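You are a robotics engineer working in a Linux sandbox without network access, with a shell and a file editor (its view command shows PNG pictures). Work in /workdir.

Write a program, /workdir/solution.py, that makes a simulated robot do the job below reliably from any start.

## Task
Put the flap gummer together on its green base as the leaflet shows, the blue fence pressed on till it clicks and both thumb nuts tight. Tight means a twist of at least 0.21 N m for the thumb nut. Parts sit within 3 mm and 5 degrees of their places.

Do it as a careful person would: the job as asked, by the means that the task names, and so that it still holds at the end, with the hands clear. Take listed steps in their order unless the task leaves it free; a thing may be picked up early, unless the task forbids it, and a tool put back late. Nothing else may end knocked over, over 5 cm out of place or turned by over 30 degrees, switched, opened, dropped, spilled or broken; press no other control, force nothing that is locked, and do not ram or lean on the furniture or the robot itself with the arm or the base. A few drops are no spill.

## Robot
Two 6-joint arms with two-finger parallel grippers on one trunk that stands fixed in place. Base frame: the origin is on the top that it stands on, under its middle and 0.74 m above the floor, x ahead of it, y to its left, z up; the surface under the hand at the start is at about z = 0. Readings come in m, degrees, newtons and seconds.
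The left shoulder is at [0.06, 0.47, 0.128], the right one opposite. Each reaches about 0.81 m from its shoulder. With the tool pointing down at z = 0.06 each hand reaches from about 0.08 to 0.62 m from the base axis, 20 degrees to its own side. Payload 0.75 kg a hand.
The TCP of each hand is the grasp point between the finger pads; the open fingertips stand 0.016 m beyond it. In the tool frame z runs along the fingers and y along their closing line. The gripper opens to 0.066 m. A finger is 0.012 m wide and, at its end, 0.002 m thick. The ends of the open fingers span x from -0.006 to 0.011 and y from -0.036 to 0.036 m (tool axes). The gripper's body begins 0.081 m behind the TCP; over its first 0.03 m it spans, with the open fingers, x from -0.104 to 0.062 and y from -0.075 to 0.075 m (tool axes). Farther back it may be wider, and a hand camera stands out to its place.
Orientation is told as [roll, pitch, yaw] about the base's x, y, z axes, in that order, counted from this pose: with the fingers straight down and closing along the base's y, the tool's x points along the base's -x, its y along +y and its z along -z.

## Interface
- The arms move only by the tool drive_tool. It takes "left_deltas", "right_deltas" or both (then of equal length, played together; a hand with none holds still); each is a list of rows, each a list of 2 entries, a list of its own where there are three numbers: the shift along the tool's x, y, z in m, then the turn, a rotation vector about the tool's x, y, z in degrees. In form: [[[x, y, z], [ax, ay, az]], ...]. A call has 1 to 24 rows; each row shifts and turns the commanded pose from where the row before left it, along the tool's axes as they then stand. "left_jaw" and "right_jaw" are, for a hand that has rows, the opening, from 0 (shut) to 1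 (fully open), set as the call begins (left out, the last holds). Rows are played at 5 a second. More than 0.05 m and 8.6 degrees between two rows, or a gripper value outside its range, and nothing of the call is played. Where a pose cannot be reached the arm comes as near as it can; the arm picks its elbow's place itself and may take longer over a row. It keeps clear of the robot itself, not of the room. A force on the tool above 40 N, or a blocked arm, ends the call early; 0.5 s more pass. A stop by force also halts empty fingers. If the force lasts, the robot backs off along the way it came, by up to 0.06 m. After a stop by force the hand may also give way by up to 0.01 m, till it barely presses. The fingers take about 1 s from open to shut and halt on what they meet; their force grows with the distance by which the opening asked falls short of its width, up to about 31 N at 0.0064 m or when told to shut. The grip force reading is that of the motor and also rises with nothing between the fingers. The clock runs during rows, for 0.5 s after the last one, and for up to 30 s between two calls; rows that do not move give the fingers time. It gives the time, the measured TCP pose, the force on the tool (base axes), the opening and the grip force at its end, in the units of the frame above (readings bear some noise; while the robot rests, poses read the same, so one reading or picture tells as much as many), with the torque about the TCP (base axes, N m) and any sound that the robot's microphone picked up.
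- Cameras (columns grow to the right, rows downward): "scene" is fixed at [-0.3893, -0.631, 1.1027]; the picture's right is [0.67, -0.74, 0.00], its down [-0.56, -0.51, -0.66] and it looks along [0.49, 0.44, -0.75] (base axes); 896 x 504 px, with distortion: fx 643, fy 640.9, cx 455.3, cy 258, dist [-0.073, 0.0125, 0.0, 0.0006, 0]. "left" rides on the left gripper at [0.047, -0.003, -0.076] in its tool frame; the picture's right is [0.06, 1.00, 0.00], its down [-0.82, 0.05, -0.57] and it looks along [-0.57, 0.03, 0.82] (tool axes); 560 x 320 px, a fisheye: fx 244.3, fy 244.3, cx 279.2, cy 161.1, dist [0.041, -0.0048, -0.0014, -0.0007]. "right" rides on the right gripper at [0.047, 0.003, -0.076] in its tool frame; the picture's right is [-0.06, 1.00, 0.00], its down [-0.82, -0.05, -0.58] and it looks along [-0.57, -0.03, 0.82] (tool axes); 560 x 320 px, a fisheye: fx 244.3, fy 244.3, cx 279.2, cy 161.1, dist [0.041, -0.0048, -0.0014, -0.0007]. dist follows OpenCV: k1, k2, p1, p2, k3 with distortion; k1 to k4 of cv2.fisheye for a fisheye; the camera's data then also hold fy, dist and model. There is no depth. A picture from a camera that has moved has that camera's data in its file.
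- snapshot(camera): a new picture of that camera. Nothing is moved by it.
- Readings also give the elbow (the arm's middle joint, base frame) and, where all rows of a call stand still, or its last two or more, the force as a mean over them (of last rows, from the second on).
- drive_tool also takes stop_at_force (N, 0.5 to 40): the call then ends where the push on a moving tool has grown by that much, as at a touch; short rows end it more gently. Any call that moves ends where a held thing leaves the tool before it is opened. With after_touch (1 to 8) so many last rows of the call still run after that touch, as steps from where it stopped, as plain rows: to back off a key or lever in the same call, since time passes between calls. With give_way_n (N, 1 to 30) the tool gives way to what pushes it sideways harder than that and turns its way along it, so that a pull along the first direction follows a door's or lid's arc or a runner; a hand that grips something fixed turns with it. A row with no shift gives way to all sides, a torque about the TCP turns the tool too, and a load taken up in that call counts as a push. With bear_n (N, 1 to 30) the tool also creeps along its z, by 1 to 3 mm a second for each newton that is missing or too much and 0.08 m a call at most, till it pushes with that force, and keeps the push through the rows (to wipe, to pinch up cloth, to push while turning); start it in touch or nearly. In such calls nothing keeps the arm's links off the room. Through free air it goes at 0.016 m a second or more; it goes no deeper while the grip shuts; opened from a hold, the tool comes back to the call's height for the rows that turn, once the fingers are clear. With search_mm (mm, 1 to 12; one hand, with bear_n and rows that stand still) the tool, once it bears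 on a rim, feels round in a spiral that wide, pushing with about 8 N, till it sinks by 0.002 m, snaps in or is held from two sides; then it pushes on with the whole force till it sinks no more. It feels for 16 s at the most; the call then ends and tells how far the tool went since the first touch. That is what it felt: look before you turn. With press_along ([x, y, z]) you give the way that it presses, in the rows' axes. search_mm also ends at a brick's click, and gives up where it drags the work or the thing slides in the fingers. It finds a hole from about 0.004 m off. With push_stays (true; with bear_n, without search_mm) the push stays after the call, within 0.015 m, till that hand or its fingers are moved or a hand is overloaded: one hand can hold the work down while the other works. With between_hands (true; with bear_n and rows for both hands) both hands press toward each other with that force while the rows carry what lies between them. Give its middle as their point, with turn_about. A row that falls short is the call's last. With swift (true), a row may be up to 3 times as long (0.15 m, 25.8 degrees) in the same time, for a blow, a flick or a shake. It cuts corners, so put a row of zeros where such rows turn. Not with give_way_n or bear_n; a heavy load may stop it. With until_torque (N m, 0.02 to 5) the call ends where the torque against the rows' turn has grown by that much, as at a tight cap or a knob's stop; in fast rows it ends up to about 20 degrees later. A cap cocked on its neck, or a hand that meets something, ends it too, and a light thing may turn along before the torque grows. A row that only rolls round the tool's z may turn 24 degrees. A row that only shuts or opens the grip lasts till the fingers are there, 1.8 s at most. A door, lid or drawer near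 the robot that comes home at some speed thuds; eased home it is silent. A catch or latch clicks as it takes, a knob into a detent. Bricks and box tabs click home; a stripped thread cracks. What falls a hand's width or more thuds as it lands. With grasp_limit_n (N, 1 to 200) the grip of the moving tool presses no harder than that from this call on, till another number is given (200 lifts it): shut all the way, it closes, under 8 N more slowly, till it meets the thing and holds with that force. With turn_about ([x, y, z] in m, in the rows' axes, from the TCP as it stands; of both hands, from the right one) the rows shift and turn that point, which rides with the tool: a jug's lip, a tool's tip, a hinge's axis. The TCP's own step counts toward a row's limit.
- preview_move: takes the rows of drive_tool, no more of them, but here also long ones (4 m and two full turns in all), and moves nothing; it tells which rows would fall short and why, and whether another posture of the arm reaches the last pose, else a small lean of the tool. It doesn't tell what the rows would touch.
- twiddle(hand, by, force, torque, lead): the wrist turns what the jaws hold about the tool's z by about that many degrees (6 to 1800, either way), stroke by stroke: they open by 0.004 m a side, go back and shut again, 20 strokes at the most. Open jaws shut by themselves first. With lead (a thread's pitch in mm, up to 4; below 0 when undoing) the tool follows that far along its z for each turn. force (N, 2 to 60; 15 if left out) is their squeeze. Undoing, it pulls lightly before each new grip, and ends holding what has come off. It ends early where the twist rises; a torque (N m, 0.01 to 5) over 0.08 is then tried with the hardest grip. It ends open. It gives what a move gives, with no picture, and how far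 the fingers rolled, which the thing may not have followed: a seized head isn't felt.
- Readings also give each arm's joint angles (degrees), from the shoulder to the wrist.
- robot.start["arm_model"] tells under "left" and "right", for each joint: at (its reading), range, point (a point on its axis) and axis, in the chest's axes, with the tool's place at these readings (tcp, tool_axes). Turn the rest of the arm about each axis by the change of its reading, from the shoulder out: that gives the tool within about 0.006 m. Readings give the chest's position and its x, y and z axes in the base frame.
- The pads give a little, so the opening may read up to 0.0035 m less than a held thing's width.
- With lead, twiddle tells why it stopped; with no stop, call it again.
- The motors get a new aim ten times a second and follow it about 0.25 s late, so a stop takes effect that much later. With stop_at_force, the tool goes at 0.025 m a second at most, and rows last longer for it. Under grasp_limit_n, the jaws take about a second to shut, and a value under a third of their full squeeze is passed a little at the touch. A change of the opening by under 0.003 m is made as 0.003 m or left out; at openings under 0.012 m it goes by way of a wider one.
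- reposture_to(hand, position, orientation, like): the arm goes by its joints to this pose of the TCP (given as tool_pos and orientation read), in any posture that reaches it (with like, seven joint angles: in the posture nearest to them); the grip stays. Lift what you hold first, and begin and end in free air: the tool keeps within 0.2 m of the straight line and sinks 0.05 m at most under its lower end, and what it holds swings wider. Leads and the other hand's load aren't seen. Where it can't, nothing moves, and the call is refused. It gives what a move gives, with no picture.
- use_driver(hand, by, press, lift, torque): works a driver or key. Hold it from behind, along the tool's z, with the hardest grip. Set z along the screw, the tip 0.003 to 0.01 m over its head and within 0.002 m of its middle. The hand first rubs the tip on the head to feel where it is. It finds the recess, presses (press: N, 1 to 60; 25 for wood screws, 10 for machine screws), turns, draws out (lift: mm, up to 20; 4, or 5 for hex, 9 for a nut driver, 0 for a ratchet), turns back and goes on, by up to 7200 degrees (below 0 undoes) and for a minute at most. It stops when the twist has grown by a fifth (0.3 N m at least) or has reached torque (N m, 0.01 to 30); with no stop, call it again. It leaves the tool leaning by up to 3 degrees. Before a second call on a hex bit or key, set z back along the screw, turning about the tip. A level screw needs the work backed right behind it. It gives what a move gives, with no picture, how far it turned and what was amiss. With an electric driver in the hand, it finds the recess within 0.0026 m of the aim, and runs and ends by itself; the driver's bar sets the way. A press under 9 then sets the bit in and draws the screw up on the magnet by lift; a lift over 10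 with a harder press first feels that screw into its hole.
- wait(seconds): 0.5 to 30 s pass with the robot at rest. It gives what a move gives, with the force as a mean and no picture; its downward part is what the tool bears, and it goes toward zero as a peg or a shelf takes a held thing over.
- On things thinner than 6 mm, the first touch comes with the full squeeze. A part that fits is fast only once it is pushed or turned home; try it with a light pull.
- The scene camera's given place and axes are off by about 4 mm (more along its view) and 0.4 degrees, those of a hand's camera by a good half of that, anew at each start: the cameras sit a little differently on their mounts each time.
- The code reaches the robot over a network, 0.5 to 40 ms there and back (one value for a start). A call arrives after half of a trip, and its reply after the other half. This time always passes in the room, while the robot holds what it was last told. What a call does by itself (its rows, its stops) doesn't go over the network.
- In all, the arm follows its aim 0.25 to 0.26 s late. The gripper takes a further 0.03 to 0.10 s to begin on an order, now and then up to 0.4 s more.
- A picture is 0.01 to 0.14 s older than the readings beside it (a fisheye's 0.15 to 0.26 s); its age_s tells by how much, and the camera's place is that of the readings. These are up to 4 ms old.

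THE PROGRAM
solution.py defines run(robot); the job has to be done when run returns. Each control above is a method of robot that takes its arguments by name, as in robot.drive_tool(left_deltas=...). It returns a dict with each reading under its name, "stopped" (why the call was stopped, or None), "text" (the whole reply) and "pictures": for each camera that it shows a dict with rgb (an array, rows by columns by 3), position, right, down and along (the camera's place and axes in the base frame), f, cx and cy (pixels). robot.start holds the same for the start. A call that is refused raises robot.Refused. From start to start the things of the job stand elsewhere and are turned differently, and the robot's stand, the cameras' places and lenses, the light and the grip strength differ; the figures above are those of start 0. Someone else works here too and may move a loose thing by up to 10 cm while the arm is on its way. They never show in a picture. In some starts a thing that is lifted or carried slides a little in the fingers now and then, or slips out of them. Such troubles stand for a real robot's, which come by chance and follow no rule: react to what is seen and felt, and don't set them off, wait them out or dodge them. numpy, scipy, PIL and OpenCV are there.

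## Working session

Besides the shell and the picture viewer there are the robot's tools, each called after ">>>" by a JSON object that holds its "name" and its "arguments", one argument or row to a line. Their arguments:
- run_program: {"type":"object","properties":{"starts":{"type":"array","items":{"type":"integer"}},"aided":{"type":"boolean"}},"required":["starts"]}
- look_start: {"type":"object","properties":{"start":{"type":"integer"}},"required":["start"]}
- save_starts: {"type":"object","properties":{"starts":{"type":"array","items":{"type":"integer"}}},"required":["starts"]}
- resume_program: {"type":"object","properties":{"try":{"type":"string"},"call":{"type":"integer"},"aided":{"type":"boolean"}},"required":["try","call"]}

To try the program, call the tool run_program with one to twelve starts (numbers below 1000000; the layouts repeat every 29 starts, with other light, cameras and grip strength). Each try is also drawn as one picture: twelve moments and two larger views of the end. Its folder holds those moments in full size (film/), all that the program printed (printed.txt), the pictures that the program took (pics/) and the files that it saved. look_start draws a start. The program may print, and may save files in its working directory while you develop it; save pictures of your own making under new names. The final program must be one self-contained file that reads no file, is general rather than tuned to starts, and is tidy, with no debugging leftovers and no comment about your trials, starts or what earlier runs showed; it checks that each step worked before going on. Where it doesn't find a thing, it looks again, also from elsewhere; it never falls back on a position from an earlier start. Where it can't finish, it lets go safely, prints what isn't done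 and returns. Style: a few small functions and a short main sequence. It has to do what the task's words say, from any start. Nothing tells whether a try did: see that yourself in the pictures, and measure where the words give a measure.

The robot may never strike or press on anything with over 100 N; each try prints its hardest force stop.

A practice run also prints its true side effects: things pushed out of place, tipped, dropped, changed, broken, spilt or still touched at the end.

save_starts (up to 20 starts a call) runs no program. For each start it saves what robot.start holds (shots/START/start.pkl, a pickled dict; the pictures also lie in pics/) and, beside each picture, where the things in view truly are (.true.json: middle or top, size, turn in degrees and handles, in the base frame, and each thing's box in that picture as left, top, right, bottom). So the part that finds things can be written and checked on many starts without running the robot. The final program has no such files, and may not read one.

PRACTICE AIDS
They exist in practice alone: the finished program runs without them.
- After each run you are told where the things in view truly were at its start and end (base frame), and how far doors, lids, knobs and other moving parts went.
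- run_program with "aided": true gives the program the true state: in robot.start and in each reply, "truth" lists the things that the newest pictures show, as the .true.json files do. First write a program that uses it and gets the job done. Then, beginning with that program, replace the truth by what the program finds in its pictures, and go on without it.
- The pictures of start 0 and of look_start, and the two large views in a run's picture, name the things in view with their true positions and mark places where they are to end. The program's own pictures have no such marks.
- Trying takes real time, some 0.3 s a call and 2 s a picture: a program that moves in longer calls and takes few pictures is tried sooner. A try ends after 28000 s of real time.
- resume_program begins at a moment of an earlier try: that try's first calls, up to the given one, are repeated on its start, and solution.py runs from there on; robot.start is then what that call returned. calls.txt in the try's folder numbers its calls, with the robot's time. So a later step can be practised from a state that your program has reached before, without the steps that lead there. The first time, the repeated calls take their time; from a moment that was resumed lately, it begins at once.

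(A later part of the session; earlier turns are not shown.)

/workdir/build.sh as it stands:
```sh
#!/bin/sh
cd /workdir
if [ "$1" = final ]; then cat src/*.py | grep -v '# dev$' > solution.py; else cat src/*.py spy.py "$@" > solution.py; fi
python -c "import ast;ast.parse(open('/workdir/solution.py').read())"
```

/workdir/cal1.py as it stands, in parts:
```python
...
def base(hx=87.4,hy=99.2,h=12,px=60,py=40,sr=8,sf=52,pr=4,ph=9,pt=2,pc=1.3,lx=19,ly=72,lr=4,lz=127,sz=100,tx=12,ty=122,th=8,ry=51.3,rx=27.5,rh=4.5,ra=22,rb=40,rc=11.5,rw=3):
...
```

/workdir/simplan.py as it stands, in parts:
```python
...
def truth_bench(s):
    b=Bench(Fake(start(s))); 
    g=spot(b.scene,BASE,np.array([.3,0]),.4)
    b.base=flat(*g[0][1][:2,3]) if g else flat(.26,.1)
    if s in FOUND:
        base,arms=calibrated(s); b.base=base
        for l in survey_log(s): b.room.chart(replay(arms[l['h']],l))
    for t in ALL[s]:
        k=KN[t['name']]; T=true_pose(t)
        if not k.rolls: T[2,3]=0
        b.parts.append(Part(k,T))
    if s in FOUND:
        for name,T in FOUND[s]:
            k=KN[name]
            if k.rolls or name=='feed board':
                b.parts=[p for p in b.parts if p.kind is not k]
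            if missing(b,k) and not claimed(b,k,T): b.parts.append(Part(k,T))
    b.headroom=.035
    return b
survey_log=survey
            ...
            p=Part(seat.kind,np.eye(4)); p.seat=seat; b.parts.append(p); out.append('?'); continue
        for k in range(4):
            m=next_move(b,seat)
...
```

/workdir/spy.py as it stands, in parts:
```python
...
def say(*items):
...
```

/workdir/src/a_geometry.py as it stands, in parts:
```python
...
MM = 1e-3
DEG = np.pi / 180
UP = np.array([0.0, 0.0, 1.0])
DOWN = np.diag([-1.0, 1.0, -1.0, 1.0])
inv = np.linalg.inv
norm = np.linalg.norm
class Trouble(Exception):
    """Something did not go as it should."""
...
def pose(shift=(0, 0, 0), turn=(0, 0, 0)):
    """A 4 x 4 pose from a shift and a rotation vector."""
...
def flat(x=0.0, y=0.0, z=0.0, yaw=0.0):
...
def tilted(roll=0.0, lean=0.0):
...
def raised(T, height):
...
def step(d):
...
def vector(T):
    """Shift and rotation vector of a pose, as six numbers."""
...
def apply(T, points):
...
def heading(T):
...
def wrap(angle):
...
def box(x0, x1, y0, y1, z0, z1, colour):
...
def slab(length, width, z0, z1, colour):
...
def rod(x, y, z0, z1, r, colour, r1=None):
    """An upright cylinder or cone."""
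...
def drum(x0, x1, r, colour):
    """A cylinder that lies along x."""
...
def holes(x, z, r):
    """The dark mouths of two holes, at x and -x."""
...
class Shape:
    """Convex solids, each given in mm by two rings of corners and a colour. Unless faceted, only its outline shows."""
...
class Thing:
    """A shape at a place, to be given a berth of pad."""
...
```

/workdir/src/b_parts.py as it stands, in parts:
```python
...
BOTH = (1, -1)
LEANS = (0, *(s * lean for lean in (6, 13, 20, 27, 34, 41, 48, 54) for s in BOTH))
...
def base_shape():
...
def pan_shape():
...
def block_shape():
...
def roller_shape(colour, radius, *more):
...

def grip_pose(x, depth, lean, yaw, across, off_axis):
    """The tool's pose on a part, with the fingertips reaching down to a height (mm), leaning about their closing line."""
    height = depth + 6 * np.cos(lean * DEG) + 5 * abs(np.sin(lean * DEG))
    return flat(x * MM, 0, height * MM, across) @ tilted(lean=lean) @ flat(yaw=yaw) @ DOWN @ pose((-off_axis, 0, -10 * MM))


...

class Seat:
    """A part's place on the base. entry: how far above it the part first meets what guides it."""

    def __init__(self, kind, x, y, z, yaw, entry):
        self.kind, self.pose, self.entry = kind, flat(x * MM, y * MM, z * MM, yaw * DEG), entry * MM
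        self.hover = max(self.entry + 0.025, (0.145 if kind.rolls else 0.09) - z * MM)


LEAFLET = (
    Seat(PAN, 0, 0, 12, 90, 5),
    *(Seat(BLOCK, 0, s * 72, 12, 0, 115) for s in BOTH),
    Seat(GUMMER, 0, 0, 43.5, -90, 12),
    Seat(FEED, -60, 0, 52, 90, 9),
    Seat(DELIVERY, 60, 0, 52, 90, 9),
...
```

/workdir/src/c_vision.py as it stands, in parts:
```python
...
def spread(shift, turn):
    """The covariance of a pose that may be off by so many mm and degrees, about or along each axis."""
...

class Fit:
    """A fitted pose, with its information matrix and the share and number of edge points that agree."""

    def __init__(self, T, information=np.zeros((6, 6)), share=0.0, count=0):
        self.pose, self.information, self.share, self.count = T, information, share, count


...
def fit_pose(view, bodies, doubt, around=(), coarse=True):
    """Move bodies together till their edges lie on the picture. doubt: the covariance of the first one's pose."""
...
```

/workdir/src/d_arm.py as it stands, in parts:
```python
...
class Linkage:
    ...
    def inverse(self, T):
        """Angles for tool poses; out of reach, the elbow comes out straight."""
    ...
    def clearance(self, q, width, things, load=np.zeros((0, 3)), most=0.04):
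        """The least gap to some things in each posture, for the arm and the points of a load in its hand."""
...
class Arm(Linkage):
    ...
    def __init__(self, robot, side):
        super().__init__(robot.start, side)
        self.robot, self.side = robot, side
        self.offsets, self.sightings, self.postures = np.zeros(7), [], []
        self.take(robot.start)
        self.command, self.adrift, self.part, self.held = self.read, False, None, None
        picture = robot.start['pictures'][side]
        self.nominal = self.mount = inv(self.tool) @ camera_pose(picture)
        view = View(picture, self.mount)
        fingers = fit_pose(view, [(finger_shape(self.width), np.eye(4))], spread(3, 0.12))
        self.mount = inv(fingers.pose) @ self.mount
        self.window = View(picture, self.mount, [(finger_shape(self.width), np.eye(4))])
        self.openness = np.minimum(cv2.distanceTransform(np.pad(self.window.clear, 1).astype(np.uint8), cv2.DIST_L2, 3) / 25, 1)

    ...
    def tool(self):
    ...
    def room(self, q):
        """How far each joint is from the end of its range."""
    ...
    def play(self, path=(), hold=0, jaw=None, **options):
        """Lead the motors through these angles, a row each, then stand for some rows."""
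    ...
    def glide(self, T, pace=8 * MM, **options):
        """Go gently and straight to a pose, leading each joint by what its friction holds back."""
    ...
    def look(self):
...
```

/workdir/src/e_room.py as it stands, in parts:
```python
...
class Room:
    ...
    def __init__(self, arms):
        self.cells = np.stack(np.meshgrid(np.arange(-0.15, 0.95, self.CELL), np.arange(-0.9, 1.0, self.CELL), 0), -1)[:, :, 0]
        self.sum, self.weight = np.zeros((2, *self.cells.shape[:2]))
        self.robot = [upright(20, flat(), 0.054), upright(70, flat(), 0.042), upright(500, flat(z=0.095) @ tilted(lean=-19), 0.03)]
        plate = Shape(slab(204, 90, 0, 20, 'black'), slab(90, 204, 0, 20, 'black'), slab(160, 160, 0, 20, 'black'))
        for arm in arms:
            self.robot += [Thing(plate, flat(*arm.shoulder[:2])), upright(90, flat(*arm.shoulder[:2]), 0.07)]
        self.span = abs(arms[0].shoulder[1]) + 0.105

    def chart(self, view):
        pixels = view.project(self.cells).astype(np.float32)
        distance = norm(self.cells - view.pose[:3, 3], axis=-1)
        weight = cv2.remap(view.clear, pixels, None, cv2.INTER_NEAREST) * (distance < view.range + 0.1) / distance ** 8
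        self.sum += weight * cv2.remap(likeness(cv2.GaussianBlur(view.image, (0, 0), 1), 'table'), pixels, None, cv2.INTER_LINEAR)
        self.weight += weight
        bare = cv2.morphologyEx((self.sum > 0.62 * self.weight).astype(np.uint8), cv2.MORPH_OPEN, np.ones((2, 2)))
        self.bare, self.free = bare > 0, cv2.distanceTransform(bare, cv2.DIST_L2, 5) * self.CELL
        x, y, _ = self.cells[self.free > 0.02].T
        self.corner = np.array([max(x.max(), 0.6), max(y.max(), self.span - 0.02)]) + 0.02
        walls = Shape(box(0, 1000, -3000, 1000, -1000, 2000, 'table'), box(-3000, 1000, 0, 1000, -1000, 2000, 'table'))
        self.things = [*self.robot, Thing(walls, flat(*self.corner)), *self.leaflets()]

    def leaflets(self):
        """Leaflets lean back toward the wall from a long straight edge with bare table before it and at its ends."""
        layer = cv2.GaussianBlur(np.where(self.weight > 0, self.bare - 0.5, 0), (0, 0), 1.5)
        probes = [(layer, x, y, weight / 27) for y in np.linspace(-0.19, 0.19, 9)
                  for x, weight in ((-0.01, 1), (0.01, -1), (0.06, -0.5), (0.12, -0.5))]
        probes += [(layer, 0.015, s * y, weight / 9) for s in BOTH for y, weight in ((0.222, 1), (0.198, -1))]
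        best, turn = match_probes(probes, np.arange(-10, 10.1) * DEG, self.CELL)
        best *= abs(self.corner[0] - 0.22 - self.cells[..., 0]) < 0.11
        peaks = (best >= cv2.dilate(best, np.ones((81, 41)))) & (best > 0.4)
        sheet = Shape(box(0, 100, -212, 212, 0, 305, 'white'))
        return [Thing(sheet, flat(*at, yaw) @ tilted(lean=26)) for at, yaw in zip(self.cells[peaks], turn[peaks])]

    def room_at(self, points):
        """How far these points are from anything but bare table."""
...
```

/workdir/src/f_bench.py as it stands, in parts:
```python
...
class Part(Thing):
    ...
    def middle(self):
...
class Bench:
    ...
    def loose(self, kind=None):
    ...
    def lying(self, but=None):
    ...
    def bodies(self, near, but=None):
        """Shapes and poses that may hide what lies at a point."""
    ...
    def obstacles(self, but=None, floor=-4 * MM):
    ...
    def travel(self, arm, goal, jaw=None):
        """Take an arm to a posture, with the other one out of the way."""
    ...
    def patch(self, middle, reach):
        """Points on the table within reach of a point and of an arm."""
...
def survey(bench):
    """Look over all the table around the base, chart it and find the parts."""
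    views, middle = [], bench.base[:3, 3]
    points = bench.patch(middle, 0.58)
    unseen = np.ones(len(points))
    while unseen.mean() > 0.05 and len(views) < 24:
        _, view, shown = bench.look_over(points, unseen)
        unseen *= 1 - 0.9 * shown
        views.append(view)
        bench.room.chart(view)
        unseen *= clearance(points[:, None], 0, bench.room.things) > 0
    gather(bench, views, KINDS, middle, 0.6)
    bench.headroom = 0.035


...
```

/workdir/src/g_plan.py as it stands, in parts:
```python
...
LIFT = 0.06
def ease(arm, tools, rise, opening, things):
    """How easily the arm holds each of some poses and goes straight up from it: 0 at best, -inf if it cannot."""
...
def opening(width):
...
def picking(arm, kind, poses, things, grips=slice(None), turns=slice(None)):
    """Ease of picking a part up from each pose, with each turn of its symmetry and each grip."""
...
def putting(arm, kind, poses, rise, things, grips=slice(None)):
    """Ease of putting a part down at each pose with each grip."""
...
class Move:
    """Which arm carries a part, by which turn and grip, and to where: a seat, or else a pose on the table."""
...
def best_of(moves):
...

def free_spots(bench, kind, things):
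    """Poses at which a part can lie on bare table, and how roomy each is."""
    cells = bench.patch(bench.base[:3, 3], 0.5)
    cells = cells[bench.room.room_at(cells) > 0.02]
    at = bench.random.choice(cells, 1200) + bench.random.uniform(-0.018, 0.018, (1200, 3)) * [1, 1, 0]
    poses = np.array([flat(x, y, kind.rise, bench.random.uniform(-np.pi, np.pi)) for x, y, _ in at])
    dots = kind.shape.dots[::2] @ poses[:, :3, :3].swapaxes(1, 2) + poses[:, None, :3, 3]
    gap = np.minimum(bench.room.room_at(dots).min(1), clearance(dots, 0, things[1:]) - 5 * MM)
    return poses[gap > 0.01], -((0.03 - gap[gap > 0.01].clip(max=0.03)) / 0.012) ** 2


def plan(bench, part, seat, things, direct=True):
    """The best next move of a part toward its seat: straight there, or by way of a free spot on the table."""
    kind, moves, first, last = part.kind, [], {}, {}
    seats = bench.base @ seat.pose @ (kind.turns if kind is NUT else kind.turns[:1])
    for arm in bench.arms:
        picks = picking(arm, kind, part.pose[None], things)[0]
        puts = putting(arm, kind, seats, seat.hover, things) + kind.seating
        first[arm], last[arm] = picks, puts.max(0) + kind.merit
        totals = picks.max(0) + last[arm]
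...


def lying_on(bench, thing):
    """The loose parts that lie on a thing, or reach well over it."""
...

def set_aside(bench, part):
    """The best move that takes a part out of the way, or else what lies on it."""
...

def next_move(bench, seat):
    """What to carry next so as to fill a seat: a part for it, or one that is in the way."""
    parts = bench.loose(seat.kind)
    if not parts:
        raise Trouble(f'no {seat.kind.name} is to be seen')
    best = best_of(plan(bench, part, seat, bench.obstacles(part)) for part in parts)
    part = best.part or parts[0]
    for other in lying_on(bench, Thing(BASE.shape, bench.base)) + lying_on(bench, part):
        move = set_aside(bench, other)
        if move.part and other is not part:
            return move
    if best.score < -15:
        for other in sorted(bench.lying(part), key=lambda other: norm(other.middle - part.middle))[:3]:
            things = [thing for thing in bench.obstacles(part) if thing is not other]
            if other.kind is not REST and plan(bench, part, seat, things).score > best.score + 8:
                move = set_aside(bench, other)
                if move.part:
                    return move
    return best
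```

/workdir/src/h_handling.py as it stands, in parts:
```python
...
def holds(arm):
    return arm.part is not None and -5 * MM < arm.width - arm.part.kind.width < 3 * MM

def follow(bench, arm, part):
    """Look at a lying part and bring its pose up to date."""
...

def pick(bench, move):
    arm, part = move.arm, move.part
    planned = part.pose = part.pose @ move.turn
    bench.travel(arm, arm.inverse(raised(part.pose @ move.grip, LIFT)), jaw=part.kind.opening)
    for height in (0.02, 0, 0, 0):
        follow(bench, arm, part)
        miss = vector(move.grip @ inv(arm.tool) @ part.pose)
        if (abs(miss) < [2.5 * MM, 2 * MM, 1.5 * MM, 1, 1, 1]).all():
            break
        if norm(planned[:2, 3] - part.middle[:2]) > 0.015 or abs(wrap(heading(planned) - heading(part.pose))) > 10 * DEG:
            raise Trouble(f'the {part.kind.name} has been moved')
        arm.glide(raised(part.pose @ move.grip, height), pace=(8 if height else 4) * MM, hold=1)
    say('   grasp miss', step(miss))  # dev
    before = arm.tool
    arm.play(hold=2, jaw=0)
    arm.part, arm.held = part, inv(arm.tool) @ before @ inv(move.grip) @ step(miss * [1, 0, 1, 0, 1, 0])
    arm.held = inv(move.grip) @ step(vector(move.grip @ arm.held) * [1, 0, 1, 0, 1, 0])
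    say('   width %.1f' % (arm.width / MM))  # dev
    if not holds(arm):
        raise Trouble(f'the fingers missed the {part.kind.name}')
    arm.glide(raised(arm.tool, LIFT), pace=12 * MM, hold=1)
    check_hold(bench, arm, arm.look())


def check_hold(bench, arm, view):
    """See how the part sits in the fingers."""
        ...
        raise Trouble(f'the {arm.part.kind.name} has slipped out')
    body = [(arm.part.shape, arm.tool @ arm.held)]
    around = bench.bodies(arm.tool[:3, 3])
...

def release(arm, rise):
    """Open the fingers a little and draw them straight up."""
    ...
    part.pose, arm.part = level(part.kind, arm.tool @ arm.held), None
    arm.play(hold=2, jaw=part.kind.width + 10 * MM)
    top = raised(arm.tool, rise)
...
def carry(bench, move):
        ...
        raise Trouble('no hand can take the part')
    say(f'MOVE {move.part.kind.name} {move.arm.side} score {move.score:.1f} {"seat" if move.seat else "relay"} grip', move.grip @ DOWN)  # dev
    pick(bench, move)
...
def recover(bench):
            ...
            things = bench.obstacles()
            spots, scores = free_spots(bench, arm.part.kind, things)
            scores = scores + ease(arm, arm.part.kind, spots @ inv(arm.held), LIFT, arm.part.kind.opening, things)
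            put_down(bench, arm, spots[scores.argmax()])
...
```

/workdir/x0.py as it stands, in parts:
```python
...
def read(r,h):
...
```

```bash
cd /workdir && python - <<'EOF'
p='/workdir/src/b_parts.py'; s=open(p).read()
a=s.index("def grip_pose"); b=s.index("class Seat:")
s=s[:a]+'''def grip_pose(x, depth, across, roll, lean, yaw, off_axis=3):
    """The tool's pose on a part, with the fingertips reaching down to a height; in mm and degrees."""
    height = depth + 6 * np.cos(lean * DEG) + 5 * abs(np.sin(lean * DEG)) + 31 * abs(np.sin(roll * DEG))
    return (flat(x * MM, 0, height * MM, across * DEG) @ tilted(roll) @ tilted(lean=lean) @ flat(yaw=yaw * DEG)
            @ DOWN @ pose((-off_axis * MM, 0, -10 * MM)))


class Kind:
    """A kind of part, in mm. Its frame has x along it and lies in its underside; a roller's lies on its axis.

    face: length, width and height of what shows from above. holes: their distance from the middle.
    depth: how low the fingertips go. along: where they may, the best place first.
    ends: place, depth and width of grips along its length. symmetry: in how many turns it looks the same.
    """

    def __init__(self, name, count, shape, face, depth=0, along=(0,), ends=(), holes=None, symmetry=2):
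        self.name, self.count, self.shape, self.holes, self.symmetry = name, count, shape, holes, symmetry
        self.face, self.colour, self.rise = np.array(face) * MM, shape.colours[0], max(-shape.boxes[0, 0, 2], 0)
        self.rolls, width = self.rise > 0, 2 * shape.boxes[0, 1, 1] / MM
        rolls = (0, -13, 13, -26, 26, -39, 39) if self.rolls else (0,)
        self.turns = np.array([tilted(roll) @ flat(yaw=2 * np.pi * k / symmetry) for roll in rolls for k in range(symmetry)])
        self.turn_merit = -(np.repeat(rolls, symmetry) / 20) ** 2
        places = [(x, depth, 0, 0, width) for x in along] + [(x, low, 90, 0, span) for x, low, span in ends]
        places += [(x, 0.5, 0, roll, width) for x in along for roll in (-7.5, -4, 4, 7.5) if face[0] > 120]
        x, depth, across, roll, width, lean, yaw = np.array([(*at, lean, yaw) for at in places for lean in LEANS for yaw in (0, 180)]).T
        self.grips = np.array([grip_pose(*row, 3 * (symmetry < 3)) for row in zip(x, depth, across, roll, lean, yaw)])
        self.widths = width * MM
        self.merit = -np.where(across, 2 + abs(x) / 5, (abs(x - along[0]) / 15) ** 1.5) - (lean / 13) ** 2 - abs(roll)
        self.seating = np.flatnonzero((across == 0) & (roll == 0) & (abs(x) < 35) & (abs(lean) <= (30 if symmetry < 3 else 0)))


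WIDE = (0, -15, 15, -30, 30, -45, 45, -58, 58)
BASE = Kind('base', 1, base_shape(), (175, 198, 12))
REST = Kind('roller rest', 1, Shape(slab(164, 120, 0, 6, 'wood'), *(box(s * 67, s * 77, -60, 60, 6, 34, 'wood') for s in BOTH)),
            (164, 120, 6))
PAN = Kind('paste pan', 1, pan_shape(), (100, 52, 14), 13, (0, -12, 12, -24, 24, -36, 36), [(49, 7, 2), (-49, 7, 2)])
BLOCK = Kind('bearing block', 4, block_shape(), (56, 18, 36.5), 25, (16, 11), [(0, 17, 56)], 19)
GUMMER = Kind('gumming roller', 1, roller_shape('brass', 16.6, drum(87, 100, 20.7, 'black')), (80, 34, 22), -6,
              (5, -8, 18, -20, 30), symmetry=1)
RUBBER = Kind('rubber roller', 1, roller_shape('red', 17.65), (80, 36, 22), -7, WIDE[:5])
FEED = Kind('feed board', 1, Shape(slab(140, 48, 0, 10, 'brown'), *holes(40, 10, 4.5), *(rod(58, s * 13, 10, 20, 3, 'steel') for s in BOTH)),
            (140, 48, 10), 2, WIDE, holes=40, symmetry=1)
DELIVERY = Kind('delivery board', 1, Shape(slab(140, 48, 0, 10, 'grey'), *holes(40, 10, 4.5)), (140, 48, 10), 2, WIDE, holes=40)
FENCE = Kind('paper fence', 1, Shape(slab(44, 14, 0, 16, 'blue'), *holes(13, 16, 3.4)), (44, 14, 16), 4, (0,), [(0, 4, 44)], 13)
CAP = Kind('bearing cap', 2, Shape(slab(56, 18, 0, 16, 'black'), *holes(19, 16, 4.6)), (56, 18, 16), 3.5, (14, 7), [(0, 3.5, 56)], 19)
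BAR = Kind('tie bar', 1, Shape(slab(176, 24, 0, 10, 'alloy'), *holes(72, 10, 4.5)), (176, 24, 10), 2, WIDE, holes=72)
NUT = Kind('thumb nut', 2, Shape(rod(0, 0, 2, 13, 15, 'brass'), rod(0, 0, 0, 2, 13.5, 'brass', 15), rod(0, 0, 13, 15, 15, 'brass', 13.5),
                                 *holes(0, 15, 4.1), faceted=False), (27, 27, 15), 3.5, holes=0, symmetry=12)
KINDS = (GUMMER, RUBBER, PAN, FEED, DELIVERY, BAR, BLOCK, CAP, FENCE, NUT, REST)


'''+s[b:]
open(p,'w').write(s)

p='/workdir/src/e_room.py'; s=open(p).read()
s=s.replace("""        bare = cv2.morphologyEx((self.sum > 0.62 * self.weight).astype(np.uint8), cv2.MORPH_OPEN, np.ones((2, 2)))
        self.bare, self.free = bare > 0, cv2.distanceTransform(bare, cv2.DIST_L2, 5) * self.CELL
""","""        self.bare = cv2.morphologyEx((self.sum > 0.62 * self.weight).astype(np.uint8), cv2.MORPH_OPEN, np.ones((2, 2))) > 0
        self.erase([])
""")
s=s.replace("""    def leaflets(self):""","""    def erase(self, things):
        \"\"\"Take things that are known by themselves off the chart, with their shadows.\"\"\"
        self.known |= clearance(self.cells[:, :, None] + 0.01 * UP, 0, things) < 0.02
        self.free = cv2.distanceTransform((self.bare | self.known).astype(np.uint8), cv2.DIST_L2, 5) * self.CELL

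    def leaflets(self):""")
s=s.replace("""        self.sum, self.weight = np.zeros((2, *self.cells.shape[:2]))
""","""        self.sum, self.weight = np.zeros((2, *self.cells.shape[:2]))
        self.known = self.sum > 0
""")
open(p,'w').write(s)

p='/workdir/src/f_bench.py'; s=open(p).read()
s=s.replace("""    bench.headroom = 0.035
""","""    bench.room.erase([Thing(BASE.shape, bench.base), *bench.parts])
    bench.headroom = 0.035
""")
open(p,'w').write(s)

p='/workdir/src/g_plan.py'; s=open(p).read()
a=s.index("def plan("); b=s.index("def lying_on")
s=s[:a]+'''def to_come(bench, kind):
    """What will stand on the base by the time the last part of a kind is needed."""
    last = max(index for index, seat in enumerate(LEAFLET) if seat.kind is kind)
    return [Thing(BASE.shape, bench.base), *(Thing(seat.kind.shape, bench.base @ seat.pose) for seat in LEAFLET[:last])]


def plan(bench, part, seat, things, direct=True):
    """The best next move of a part toward its seat: straight there, or by way of a free spot on the table."""
    kind, moves, first, last = part.kind, [], {}, {}
    seats = bench.base @ seat.pose @ (kind.turns if kind is NUT else kind.turns[:1])
    for arm in bench.arms:
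        first[arm] = picking(arm, kind, part.pose[None], things)[0] + kind.merit
        last[arm] = putting(arm, kind, seats, seat.hover, things, kind.seating)
        totals = first[arm][:, None, kind.seating] + last[arm]
        turn, at, grip = np.unravel_index(totals.argmax(), totals.shape)
        moves += direct * [Move(totals.max(), arm, part, turn, kind.seating[grip], seats[at], seat)]
        last[arm] = last[arm].max(0) + kind.merit[kind.seating]
    if best_of(moves).score > max(scores.max() for scores in last.values()) - 5:
        return best_of(moves)
    spots, onward = free_spots(bench, kind, things)
    ahead, fixed = [np.full(len(spots), -60)], [things[0], *bench.room.things, *to_come(bench, kind)]
    for arm, scores in last.items():
        grips = np.argsort(-scores)[:8 if kind is not NUT else 1]
        again = picking(arm, kind, spots, fixed, kind.seating[grips], slice(kind.symmetry))
        ahead.append((again.max(1) + scores[grips]).max(1))
    onward = onward + np.max(ahead, axis=0) - 3 - 2 * norm(spots[:, :2, 3] - bench.base[:2, 3], axis=1)
    best = np.argsort(-onward)[:250]
    for arm, picks in first.items():
        grips = np.argsort(-picks.max(0))[:12]
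        totals = putting(arm, kind, spots[best], LIFT, things, grips) + picks.max(0)[grips] + onward[best, None]
        at, grip = np.unravel_index(totals.argmax(), totals.shape)
        moves.append(Move(totals.max(), arm, part, picks[:, grips[grip]].argmax(), grips[grip], spots[best[at]]))
    return best_of(moves)


def hemmed_in(bench, part):
    """Whether a part would be much harder to take once the parts before it are built up."""
    now, later = (max((picking(arm, part.kind, part.pose[None], things) + part.kind.merit).max() for arm in bench.arms)
                  for things in (bench.obstacles(part), bench.obstacles(part) + to_come(bench, part.kind)))
    return later < now - 6


'''+s[b:]
s=s.replace("""    for other in lying_on(bench, Thing(BASE.shape, bench.base)) + lying_on(bench, part):
""","""    near = [other for other in bench.loose() if other.kind is not REST and norm(other.middle - bench.base[:3, 3]) < 0.28]
    hemmed = [other for other in near if seat is LEAFLET[0] and hemmed_in(bench, other)]
    for other in lying_on(bench, Thing(BASE.shape, bench.base)) + hemmed + lying_on(bench, part):
""")
open(p,'w').write(s)
p='/workdir/simplan.py'; s=open(p).read()
s=s.replace("    b.headroom=.035\n","    b.headroom=.035; b.room.erase([Thing(BASE.shape,b.base),*b.parts])\n").replace("for k in range(4):","for k in range(8):")
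open(p,'w').write(s)
EOF
(OMP_NUM_THREADS=1 python simplan.py $(seq 0 2 28) > o1.txt 2>&1 & OMP_NUM_THREADS=1 python simplan.py $(seq 1 2 28) > o2.txt 2>&1; wait); sort -n o1.txt o2.txt | sed 's/\(e\|g\|b\) \(pan\|cap\|nut\|bar\)/\2/g'
```

```text
0 36s pan/l block/l(-4,20°,w18) block/r gum/l board/l board/l fence/r block/r* block/l block/r*(-8,20°,w56) block/r rub/l cap/r* cap/l cap/r*(-12,34°,w18) cap/r bar/l nut/r*(-11,20°,w30) nut/l nut/r
1 25s pan/l block/l block/r gum/l board/l board/l fence/r* fence/l block/r* block/l block/r(-3,20°,w18) rub/l cap/l cap/r bar/l nut/r*(-8,20°,w30) nut/l nut/l*(-19,48°,w30) nut/l
2 28s pan/l block/l block/l(-3,20°,w18) gum/l(-3,27°,w33) board/l board/l FAIL[paper fence [236.  72.   0.] 94] block/l block/r* block/l rub/l cap/l cap/r* cap/l bar/l nut/l nut/l* nut/l
3 30s pan/l block/l block/r gum/l FAIL[feed board [ 70. 273.   0.] -94] board/l fence/r* fence/l block/r* block/l block/r rub/l cap/r* cap/l cap/r bar/l*(-11,0°,w24) bar/l nut/l* nut/l nut/r
4 31s pan/l block/l block/r gum/l board/l board/l fence/r* fence/l block/r* block/l block/r rub/l cap/l cap/r* cap/r bar/l nut/l*(-15,41°,w30) nut/l nut/r* nut/r
5 32s pan/l block/l gum/l*(-66,13°,w33) rub/l*(-10,18°,w36) block/l(-3,20°,w18) gum/l board/l board/l fence/r* fence/l block/l(-4,27°,w18) block/r rub/l cap/r* cap/l cap/r*(-8,20°,w18) cap/l bar/l nut/r* nut/l nut/r* nut/l
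6 35s pan/l block/l block/r gum/l board/l rub/l* board/l fence/r* fence/l block/l(-4,20°,w18) block/l*(-11,27°,w56) block/r rub/l cap/r* cap/l cap/r bar/l nut/l* nut/l nut/r*(-7,20°,w30) nut/r
7 24s pan/l block/l(-7,27°,w18) block/r gum/l board/l board/l nut/r*(-64,0°,w30) fence/r*(-8,0°,w14) fence/l block/r* block/l block/r rub/l(-1,18°,w36) cap/l cap/r bar/l nut/l* nut/l nut/r
8 48s fence/l*(-6,20°,w14) pan/l block/r* block/l(-3,20°,w18) block/r gum/l(-2,26°,w33) board/l board/l fence/l cap/r*(-14,0°,w18) block/r*(-63,0°,w18) block/r*(-67,6°,w18) block/r*(-8,20°,w18) block/l block/r rub/l cap/l cap/r bar/l FAIL[thumnut [ 480. -194.    0.] -163] nut/r
9 30s pan/l*(-21,27°,w2) pan/l block/r* block/l(-3,20°,w18) block/r gum/l board/l board/l fence/r* fence/l block/r* block/l block/r rub/l cap/l(-4,20°,w18) cap/r bar/l nut/l* nut/l nut/r
10 23s block/l* pan/l block/l block/l gum/l board/l board/l fence/r* fence/l block/l block/l*(-9,20°,w56) block/l FAIL[rubber roller [551. 359.  18.] -174] cap/l cap/l bar/l nut/l nut/r* nut/l
11 24s pan/l*(-9,20°,w52) pan/l block/l(-3,20°,w18) block/r gum/l board/l board/l fence/r* fence/l block/r* block/l block/r rub/l cap/l cap/r bar/l nut/r* nut/l nut/r*(-11,27°,w30) nut/r
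12 27s pan/l block/r* block/l(-2,20°,w18) block/r gum/l board/l board/l fence/r block/r*(-12,6°,w18) block/l block/r rub/l cap/l cap/r bar/l nut/r*(-14,34°,w30) nut/l nut/r
13 36s pan/l block/l(-3,20°,w18) block/r gum/l board/l board/l fence/r* fence/l block/r* block/l block/l*(-8,13°,w56) block/r rub/l cap/r* cap/l cap/r bar/l nut/r* nut/l nut/r* nut/r
14 39s nut/r*(-66,0°,w30) pan/r*(-21,41°,w52) pan/r block/l(-6,27°,w18) block/r gum/l(-2,26°,w33) board/l board/l fence/r*(-12,20°,w44) fence/r nut/r*(-63,0°,w30) block/l*(-26,54°,w56) block/l block/r rub/l(-3,27°,w36) cap/r*(-15,6°,w18) cap/l(-5,20°,w18) cap/r bar/l nut/r*(-63,0°,w30) nut/l*(-12,34°,w30) nut/l nut/r
15 42s rub/l* pan/l block/l block/r(-5,20°,w18) gum/l board/l board/l fence/r*(-6,20°,w14) fence/l block/r* block/l block/l* block/l rub/l cap/r* cap/l cap/r(-6,27°,w18) bar/l nut/r* nut/l nut/r* nut/l
16 65s block/r*(-68,20°,w18) pan/l block/r*(-12,6°,w18) block/l(-4,27°,w18) block/r gum/l(-4,18°,w33) board/l*(-18,10°,w48) board/l(-5,20°,w48) board/l fence/r block/r*(-19,41°,w18) block/l block/r(-2,20°,w18) rub/l(-3,20°,w36) cap/l(-3,20°,w18) cap/r bar/l*(-16,27°,w24) bar/l nut/r*(-63,0°,w30) nut/r*(-63,0°,w30) nut/r*(-63,0°,w30) nut/r*(-63,0°,w30) nut/r*(-63,0°,w30) nut/r*(-63,0°,w30) nut/r*(-63,0°,w30) nut/r*(-63,0°,w30) LOOP nut/r
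17 27s pan/l*(-17,13°,w2) pan/l block/l block/r gum/l board/l board/l*(-23,21°,w48) board/l fence/r*(-9,20°,w14) fence/l block/r*(-9,20°,w56) block/l block/r rub/l cap/r* cap/l cap/r(-5,20°,w18) bar/l nut/l nut/r
18 37s rub/l*(-5,18°,w36) nut/l*(-7,20°,w30) pan/l block/l(-2,20°,w18) block/r gum/l board/l board/l fence/r block/r* block/l block/r rub/l cap/r* cap/l cap/r bar/l nut/l nut/r*(-18,48°,w30) nut/r
19 39s rub/l*(-13,24°,w36) pan/l block/l(-2,20°,w18) block/r gum/l board/l board/l fence/r* fence/l block/r* block/l block/r rub/l cap/r* cap/l cap/r bar/l nut/r* nut/l nut/r
20 36s rub/l* pan/l block/l block/r gum/l(-7,39°,w33) board/l board/l fence/r block/l(-4,20°,w18) block/r*(-13,41°,w18) block/r rub/l cap/r* cap/l cap/r bar/l nut/r* nut/l nut/r* nut/r
21 23s pan/l block/l block/r gum/l board/l board/l fence/r*(-8,6°,w14) fence/l block/l*(-9,20°,w56) block/l block/r rub/l cap/l cap/r bar/l nut/l*(-9,27°,w30) nut/l nut/r
22 32s rub/l*(-7,27°,w36) pan/l block/l block/l gum/l board/l board/l fence/r* fence/l block/l(-3,20°,w18) block/r* block/l rub/l cap/l cap/l(-5,20°,w18) bar/l nut/r* nut/l nut/l*(-10,27°,w30) nut/l
23 26s pan/l block/l(-5,27°,w18) block/r gum/l*(-10,30°,w33) gum/l board/l board/l fence/r block/r* block/l block/r rub/l cap/r* cap/l cap/r bar/l nut/r*(-7,20°,w30) nut/l nut/r
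24 32s rub/l* pan/l block/l block/r gum/l board/l board/l fence/r* fence/l block/r* block/l block/r rub/l cap/l cap/r bar/l nut/r* nut/l nut/r
25 34s pan/l block/l(-2,20°,w18) block/r gum/l board/l board/l fence/r* fence/l block/l(-5,20°,w18) block/l*(-9,20°,w56) block/r rub/l cap/r* cap/l cap/r(-5,20°,w18) bar/l nut/l* nut/l nut/r
26 22s fence/l*(-11,27°,w44) pan/l block/l block/r gum/l board/l board/l fence/l block/r* block/l block/r rub/l cap/l(-6,27°,w18) cap/r bar/l nut/r*(-6,20°,w30) nut/l nut/r
27 20s pan/l block/l block/r gum/l board/l board/l fence/r* fence/l block/l(-2,20°,w18) block/r rub/l cap/r* cap/l cap/r(-5,27°,w18) bar/l nut/r*(-14,6°,w30) nut/l* nut/l nut/r
28 26s pan/l block/r* block/l(-2,20°,w18) block/r gum/l board/l board/l fence/r*(-10,20°,w14) fence/l block/l* block/l block/r rub/l(-5,27°,w36) cap/r*(-14,6°,w18) cap/l(-7,27°,w18) cap/r bar/l nut/r*(-6,20°,w30) nut/l nut/r
```

```bash
cd /workdir && python - <<'EOF'
p='/workdir/src/g_plan.py'; s=open(p).read()
a=s.index("def free_spots"); b=s.index("def to_come")
s=s[:a]+'''def scatter(bench, kind, points):
    \"\"\"Poses of a part that stands at each point, turned at random, and its dots.\"\"\"
    poses = np.array([flat(*at, bench.random.uniform(-np.pi, np.pi)) for at in points + UP * kind.rise])
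    return poses, kind.shape.dots @ poses[:, :3, :3].swapaxes(1, 2) + poses[:, None, :3, 3]


def free_spots(bench, kind, things, aside):
    """Poses at which a part can lie, and how good each is: on bare table or, for a moment, on a board of the gummer."""
    cells = bench.patch(bench.base[:3, 3], 0.5)
    cells = cells[bench.room.room_at(cells) > 0.02]
    odds = 0.15 + np.exp(-(cells[:, 1] / 0.12) ** 2)
    at = bench.random.choice(cells, 1500, p=odds / odds.sum()) + bench.random.uniform(-0.018, 0.018, (1500, 3)) * [1, 1, 0]
    poses, dots = scatter(bench, kind, at)
    gap = np.minimum(bench.room.room_at(dots).min(1), clearance(dots, 0, things[1:]) - 5 * MM)
    spots, scores = [poses[gap > 0.01]], [-((0.03 - gap[gap > 0.01].clip(max=0.03)) / 0.012) ** 2]
    for board in [part for part in bench.parts if part.seat and part.kind in (FEED, DELIVERY) and not aside]:
        top = bench.base @ board.seat.pose @ flat(z=board.kind.face[2])
        poses, dots = scatter(bench, kind, apply(top, bench.random.uniform(-1, 1, (150, 3)) * [0.03, 0.004, 0]))
        fits = (abs(apply(inv(top), dots)[..., 1]).max(1) < 0.022) & (clearance(dots + 5 * MM * UP, 0, things) > 4 * MM)
        spots, scores = [*spots, poses[fits]], [*scores, np.full(fits.sum(), -3)]
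    return np.concatenate(spots), np.concatenate(scores)


'''+s[b:]
s=s.replace("free_spots(bench, kind, things)\n","free_spots(bench, kind, things, not direct)\n")
s=s.replace("""    ahead, fixed = [np.full(len(spots), -60)], [things[0], *bench.room.things, *to_come(bench, kind)]
""","""    fixed = [thing for thing in things if not isinstance(thing, Part)] + ([] if direct else to_come(bench, kind))
    ahead = [np.full(len(spots), -60)]
""")
a=s.index("def next_move")
s=s[:a]+'''def next_move(bench, seat):
    """What to carry next so as to fill a seat: a part for it, or one that is in the way."""
    on_base = lying_on(bench, Thing(BASE.shape, bench.base))
    parts = [part for part in on_base if part.kind is seat.kind] or bench.loose(seat.kind)
    if not parts:
        raise Trouble(f'no {seat.kind.name} is to be seen')
    best = best_of(plan(bench, part, seat, bench.obstacles(part)) for part in parts)
    part = best.part or parts[0]
    near = [other for other in bench.loose() if other.kind is not REST and norm(other.middle - bench.base[:3, 3]) < 0.28]
    hemmed = [other for other in near if seat is LEAFLET[0] and hemmed_in(bench, other)]
    for other in on_base + hemmed + lying_on(bench, part):
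        move = set_aside(bench, other)
        if move.part and other is not part:
            return move
    if best.score < -20:
        for other in sorted(bench.lying(part), key=lambda other: norm(other.middle - part.middle))[:3]:
            things = [thing for thing in bench.obstacles(part) if thing is not other]
            if other.kind is not REST and plan(bench, part, seat, things).score > best.score + 10:
                move = set_aside(bench, other)
                if move.part:
                    return move
    return best
'''
open(p,'w').write(s)

p='/workdir/src/h_handling.py'; s=open(p).read()
s=s.replace("arm.width - arm.part.kind.width <","arm.width - arm.span <")
a=s.index("def pick("); b=s.index("def check_hold")
s=s[:a]+'''def pick(bench, move):
    arm, part, kind = move.arm, move.part, move.part.kind
    planned, turn, grip, arm.span = part.pose, kind.turns[move.turn], kind.grips[move.grip], kind.widths[move.grip]
    bench.travel(arm, arm.inverse(raised(part.pose @ turn @ grip, LIFT)), jaw=opening(arm.span))
    for height in (0.02, 0, 0, 0):
        follow(bench, arm, part)
        miss = vector(inv(arm.tool) @ part.pose @ turn @ grip)
        if (abs(miss) < [2.5 * MM, 2 * MM, 1.5 * MM, 1, 1, 1]).all():
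            break
        if norm(planned[:2, 3] - part.middle[:2]) > 0.015 or abs(wrap(heading(planned) - heading(part.pose))) > 10 * DEG:
            raise Trouble(f'the {kind.name} has been moved')
        arm.glide(raised(part.pose @ turn @ grip, height), pace=(8 if height else 4) * MM, hold=1)
    say('   grasp miss', step(miss))  # dev
    arm.play(hold=2, jaw=0)
    miss = vector(inv(arm.tool) @ part.pose @ turn @ grip)
    arm.part, arm.held = part, step(miss * [1, 0, 1, 0, 1, 0]) @ inv(grip)
    say('   width %.1f' % (arm.width / MM), step(miss))  # dev
    if not holds(arm):
        raise Trouble(f'the fingers missed the {kind.name}')
    arm.glide(raised(arm.tool, LIFT), pace=12 * MM, hold=1)
    check_hold(bench, arm, arm.look())


'''+s[b:]
a=s.index("    body = [(arm.part.shape"); b=s.index("def release")
s=s[:a]+'''    body, around = [(arm.part.shape, arm.tool @ arm.held)], bench.bodies(arm.tool[:3, 3])
    fit = fit_pose(view, body, seen_from(arm.held, spread([1.5, 0.3, 1.5], [0.3, 1, 0.3])), around, coarse=False)
    say('   held %.2f %d' % (fit.share, fit.count), inv(body[0][1]) @ fit.pose)  # dev
    if fit.share < 0.75:
        wide = fit_pose(view, body, seen_from(arm.held, spread([4, 0.4, 4], [0.4, 6, 0.4])), around)
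        say('   held wide %.2f %d' % (wide.share, wide.count), inv(body[0][1]) @ wide.pose)  # dev
        fit = wide if wide.share > fit.share + 0.1 else fit
    arm.held = inv(arm.tool) @ fit.pose


'''+s[b:]
s=s.replace("jaw=part.kind.width + 10 * MM","jaw=arm.span + 9 * MM")
s=s.replace("""grip', move.grip @ DOWN)""","""grip', move.part.kind.grips[move.grip] @ DOWN, 'from', move.part.pose, 'to', move.goal)""")
s=s.replace("""free_spots(bench, arm.part.kind, things)
            scores = scores + ease(arm, arm.part.kind, spots @ inv(arm.held), LIFT, arm.part.kind.opening, things)""","""free_spots(bench, arm.part.kind, things, True)
            scores = scores + ease(arm, spots @ inv(arm.held), LIFT, opening(arm.span), things)""")
open(p,'w').write(s)

p='/workdir/src/c_vision.py'; s=open(p).read()
s=s.replace('''class Fit:''','''def seen_from(T, doubt):
    """The covariance of a frame's pose, turned into that of a frame that rides on it at T."""
    slopes = vector(inv(T) @ np.array([step(d) for d in np.eye(6) * 1e-4]) @ T).T / 1e-4
    return slopes @ doubt @ slopes.T


class Fit:''')
open(p,'w').write(s)
p='/workdir/src/d_arm.py'; s=open(p).read()
s=s.replace("self.command, self.adrift, self.part, self.held = self.read, False, None, None","self.command, self.adrift = self.read, False\n        self.part = self.held = self.span = None")
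open(p,'w').write(s)
EOF
./build.sh; OMP_NUM_THREADS=1 python simplan.py 8 16 14 | sed 's/\(e\|g\|b\) \(pan\|cap\|nut\|bar\)/\2/g'
```

```text
8 36s fence/l*(-6,20°,w14) pan/l block/r* block/l(-3,20°,w18) block/r gum/l(-2,26°,w33) board/l board/l fence/l block/r* block/l block/r rub/l cap/r* cap/l(-3,20°,w18) cap/r bar/l nut/r* nut/l nut/r
16 30s block/r*(-11,27°,w18) pan/l block/l block/r gum/l(-4,18°,w33) board/l*(-18,10°,w48) board/l(-5,20°,w48) board/l fence/r block/r*(-8,20°,w18) block/l block/r*(-12,34°,w18) block/r rub/l(-3,20°,w36) cap/l(-3,20°,w18) cap/r bar/l*(-16,27°,w24) bar/l nut/r* nut/l nut/r
14 35s nut/r*(-66,0°,w30) pan/r*(-20,41°,w52) pan/r block/l(-6,27°,w18) block/r gum/l(-2,26°,w33) board/l board/l fence/r*(-12,20°,w44) fence/r block/r* block/l block/r rub/l(-3,27°,w36) cap/r*(-9,0°,w18) cap/l cap/r bar/l nut/r* nut/l nut/r
```

>>> {"name": "run_program", "arguments": {
  "starts": [1,6],
  "aided": true
}}

```text
start 1: the program ran to its end; ended at 529 s after 286 calls; force stops 10, the hardest at 50 N; side effects: gm block4 is still touched; picture: runs/012_start1/film.png
truly, at the start (base frame, m): paste pan middle [0.343, 0.293, 0.011], turned -88.0 degrees; bearing block middle [0.255, -0.076, 0.018], turned -93.0 degrees; bearing block middle [0.408, -0.268, 0.018], turned -42.0 degrees; bearing block middle [0.072, -0.25, 0.018], turned 103.0 degrees; bearing block middle [0.417, 0.179, 0.018], turned 149.0 degrees; gumming roller middle [0.198, 0.361, 0.03], turned -86.0 degrees; rubber roller middle [0.1, 0.219, 0.018], turned 114.0 degrees; feed board middle [0.394, 0.505, 0.01], turned 66.0 degrees; delivery board middle [0.56, 0.491, 0.005], turned -129.0 degrees; bearing cap middle [0.446, 0.055, 0.008], turned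 105.0 degrees; bearing cap middle [0.361, -0.107, 0.008], turned 25.0 degrees; tie bar middle [0.466, 0.318, 0.005], turned -121.0 degrees; paper fence middle [0.269, -0.172, 0.008], turned 136.0 degrees; thumb nut middle [0.399, -0.178, 0.008], turned -9.0 degrees; thumb nut middle [0.112, -0.1, 0.008], turned 113.0 degrees; leaflet middle [0.516, -0.52, 0.133], turned -90.0 degrees
truly, at the end (base frame, m): paste pan middle [0.262, 0.099, 0.023], turned -90.0 degrees; bearing block middle [0.262, 0.028, 0.03], turned -90.0 degrees; bearing block middle [0.408, -0.268, 0.018], turned -42.0 degrees; bearing block middle [0.072, -0.25, 0.018], turned 103.0 degrees; bearing block middle [0.353, 0.533, 0.08], turned -24.0 degrees; gumming roller middle [0.255, 0.095, 0.045], turned -93.0 degrees; rubber roller middle [0.1, 0.219, 0.018], turned 114.0 degrees; feed board middle [0.394, 0.505, 0.01], turned 66.0 degrees; delivery board middle [0.56, 0.491, 0.005], turned -129.0 degrees; bearing cap middle [0.446, 0.055, 0.008], turned 105.0 degrees; bearing cap middle [0.361, -0.107, 0.008], turned 25.0 degrees; tie bar middle [0.466, 0.318, 0.005], turned -121.0 degrees; paper fence middle [0.269, -0.172, 0.008], turned 136.0 degrees; thumb nut middle [0.399, -0.178, 0.008], turned -9.0 degrees; thumb nut middle [0.112, -0.1, 0.008], turned 113.0 degrees; roller rest middle [0.233, 0.372, 0.018], turned -86.0 degrees
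 256    follow 0.69 0.86 196 [-0.5 -0.8 0.6 | 0.3 -0.3 -0.1]
the left arm stopped: stopped in row 6 (left hand): the force on the tool passed its limit at 46 N (the readings are from after the stop); the commanded pose is now the measured one
 258 MOVE feed board left score -0.0 seat grip [-3.0 0.0 18.0 | 0.0 0.0 180.0] from [398.0 501.9 1.3 | -0.0 -0.0 -114.0] to [205.7 100.8 52.0 | 0.0 0.0 89.9]
 261    follow 0.86 0.85 195 [0.6 0.7 -1.2 | -0.1 -0.6 0.1]
 263    follow 0.67 0.86 190 [-0.3 -0.5 1.0 | 0.3 -0.4 0.1]
the left arm stopped: stopped in row 5 (left hand): the force on the tool passed its limit at 46 N (the readings are from after the stop); the commanded pose is now the measured one
 265 MOVE feed board left score -0.0 seat grip [-3.0 0.0 18.0 | 0.0 0.0 180.0] from [398.1 501.5 1.2 | -0.0 -0.0 -113.8] to [205.7 100.8 52.0 | 0.0 0.0 89.9]
 268    follow 0.83 0.85 189 [0.2 0.2 -0.5 | 0.1 -0.6 -0.1]
 270    follow 0.68 0.85 192 [-0.5 0.0 0.6 | 0.3 -0.4 0.0]
the left arm stopped: stopped in row 5 (left hand): the force on the tool passed its limit at 45 N (the readings are from after the stop); the commanded pose is now the measured one
 272 MOVE feed board left score -0.0 seat grip [-3.0 0.0 18.0 | 0.0 0.0 180.0] from [398.4 501.7 1.4 | -0.0 -0.0 -113.8] to [205.7 100.8 52.0 | 0.0 0.0 89.9]
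 275    follow 0.92 0.85 205 [0.7 0.2 -0.9 | -0.0 -0.5 -0.1]
 277    follow 0.69 0.85 194 [-0.7 -0.4 1.1 | 0.2 -0.3 0.1]
the left arm stopped: stopped in row 5 (left hand): the force on the tool passed its limit at 48 N (the readings are from after the stop); the commanded pose is now the measured one
 279 MOVE feed board left score -0.0 seat grip [-3.0 0.0 18.0 | 0.0 0.0 180.0] from [398.2 501.8 1.6 | -0.0 -0.0 -113.8] to [205.7 100.8 52.0 | 0.0 0.0 89.9]
 282    follow 0.93 0.85 209 [0.7 0.3 -1.0 | 0.0 -0.6 -0.0]
 284    follow 0.68 0.84 192 [-0.5 -0.3 0.5 | 0.2 -0.4 -0.0]
the left arm stopped: stopped in row 6 (left hand): the force on the tool passed its limit at 45 N (the readings are from after the stop); the commanded pose is now the measured one
Traceback (most recent call last):
  File "solution.py", line 1517, in run
    _run(SPY)
    ~~~~^^^^^
  File "solution.py", line 1482, in run
    fill(bench, seat)
    ~~~~^^^^^^^^^^^^^
  File "solution.py", line 1471, in fill
    raise Trouble(f'the {seat.kind.name} would not go to its place')
<run_path>.Trouble: the feed board would not go to its place









































cpu 42 calls 286

start 6: the program ran to its end; ended at 648 s after 360 calls; force stops 0; side effects: none; picture: runs/012_start6/film.png
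truly, at the start (base frame, m): paste pan middle [0.466, 0.201, 0.011], turned 39.0 degrees; bearing block middle [0.244, 0.216, 0.018], turned -85.0 degrees; bearing block middle [0.136, -0.049, 0.018], turned 79.0 degrees; bearing block middle [0.099, 0.026, 0.018], turned 13.0 degrees; bearing block middle [0.409, -0.224, 0.018], turned -174.0 degrees; gumming roller middle [0.077, 0.237, 0.019], turned -57.0 degrees; rubber roller middle [0.483, 0.45, 0.028], turned -103.0 degrees; feed board middle [0.359, 0.525, 0.01], turned -37.0 degrees; delivery board middle [0.494, 0.408, 0.005], turned -92.0 degrees; bearing cap middle [0.477, -0.095, 0.008], turned 124.0 degrees; bearing cap middle [0.354, -0.272, 0.008], turned -147.0 degrees; tie bar middle [0.593, 0.396, 0.005], turned 74.0 degrees; paper fence middle [0.339, -0.172, 0.008], turned 29.0 degrees; thumb nut middle [0.068, -0.186, 0.008], turned 93.0 degrees; thumb nut middle [0.468, 0.026, 0.008], turned -73.0 degrees; roller rest middle [0.282, 0.335, 0.018], turned -90.0 degrees
truly, at the end (base frame, m): paste pan middle [0.313, 0.049, 0.023], turned 90.0 degrees; bearing block middle [0.313, 0.123, 0.03], turned -90.0 degrees; bearing block middle [0.136, -0.049, 0.018], turned 79.0 degrees; bearing block middle [0.099, 0.026, 0.018], turned 13.0 degrees; bearing block middle [0.313, -0.022, 0.03], turned 90.0 degrees; gumming roller middle [0.313, 0.043, 0.044], turned -90.0 degrees; rubber roller middle [0.473, 0.178, 0.018], turned -97.0 degrees; feed board middle [0.252, 0.05, 0.062], turned -90.0 degrees; delivery board middle [0.494, 0.408, 0.005], turned -92.0 degrees; bearing cap middle [0.477, -0.095, 0.008], turned 124.0 degrees; bearing cap middle [0.354, -0.272, 0.008], turned -147.0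 degrees; tie bar middle [0.593, 0.396, 0.005], turned 74.0 degrees; paper fence middle [0.339, -0.172, 0.008], turned 29.0 degrees; thumb nut middle [0.068, -0.186, 0.008], turned 93.0 degrees; thumb nut middle [0.468, 0.026, 0.008], turned -73.0 degrees; letter g block middle [0.377, -0.375, 0.012], turned -83.0 degrees
 409.2 -0.1 | 0.0 0.0 87.2] to [375.5 50.6 52.0 | 0.0 0.0 89.8]
 324    follow 0.37 0.95 82 [0.4 1.7 0.2 | -0.1 0.4 0.6]
 324    follow 0.37 0.96 82 [0.4 1.7 0.2 | -0.0 0.4 0.6]
the delivery board is not where it was
 330 MOVE delivery board left score -0.0 seat grip [3.0 0.0 18.0 | 0.0 0.0 0.0] from [497.4 409.1 -0.1 | 0.0 0.0 88.3] to [375.5 50.6 52.0 | 0.0 0.0 89.8]
 332    follow 0.40 0.96 90 [0.6 -0.0 1.4 | -0.1 0.4 -0.3]
 332    follow 0.40 0.96 90 [0.6 -0.1 1.7 | -0.2 0.6 -0.3]
the delivery board is not where it was
 335 MOVE delivery board left score -0.0 seat grip [3.0 0.0 18.0 | 0.0 0.0 0.0] from [497.4 407.4 1.5 | 0.0 0.0 88.0] to [375.5 50.6 52.0 | 0.0 0.0 89.8]
 337    follow 0.35 0.96 77 [2.1 -0.6 -0.4 | -0.1 0.6 -0.1]
 337    follow 0.35 0.96 77 [2.1 -0.6 -0.4 | -0.1 0.5 -0.1]
the delivery board is not where it was
 340 MOVE delivery board left score -0.0 seat grip [3.0 0.0 18.0 | 0.0 0.0 0.0] from [496.3 408.7 2.1 | 0.0 0.0 88.1] to [375.5 50.6 52.0 | 0.0 0.0 89.8]
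 342    follow 0.36 0.96 81 [1.1 -1.1 -1.2 | -0.2 0.5 -0.1]
 342    follow 0.37 0.96 82 [1.1 -1.1 -1.3 | -0.2 0.5 -0.1]
the delivery board is not where it was
 345 MOVE delivery board left score -0.0 seat grip [3.0 0.0 18.0 | 0.0 0.0 0.0] from [499.1 408.7 1.4 | 0.0 0.0 87.6] to [375.5 50.6 52.0 | 0.0 0.0 89.8]
 347    follow 0.36 0.95 80 [0.9 1.7 -0.9 | -0.2 0.6 0.5]
 347    follow 0.36 0.96 80 [0.9 1.7 -1.0 | -0.2 0.5 0.5]
the delivery board is not where it was
 350 MOVE delivery board left score -0.0 seat grip [3.0 0.0 18.0 | 0.0 0.0 0.0] from [498.1 407.7 0.6 | 0.0 0.0 88.0] to [375.5 50.6 52.0 | 0.0 0.0 89.8]
 352    follow 0.35 0.96 79 [1.9 -0.8 0.1 | -0.1 0.6 0.3]
 352    follow 0.35 0.96 79 [1.9 -0.8 0.2 | -0.1 0.6 0.3]
the delivery board is not where it was
 356 MOVE delivery board left score -0.0 seat grip [3.0 0.0 18.0 | 0.0 0.0 0.0] from [499.5 409.2 0.5 | 0.0 0.0 87.7] to [375.5 50.6 52.0 | 0.0 0.0 89.8]
 359    follow 0.35 0.95 79 [0.3 1.9 1.6 | -0.2 0.7 0.1]
 359    follow 0.34 0.95 78 [0.2 1.9 2.0 | -0.2 0.8 0.1]
the delivery board is not where it was
Traceback (most recent call last):
  File "solution.py", line 1517, in run
    _run(SPY)
    ~~~~^^^^^
  File "solution.py", line 1482, in run
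    fill(bench, seat)
    ~~~~^^^^^^^^^^^^^
  File "solution.py", line 1471, in fill
    raise Trouble(f'the {seat.kind.name} would not go to its place')
<run_path>.Trouble: the delivery board would not go to its place









































cpu 60 calls 360
```

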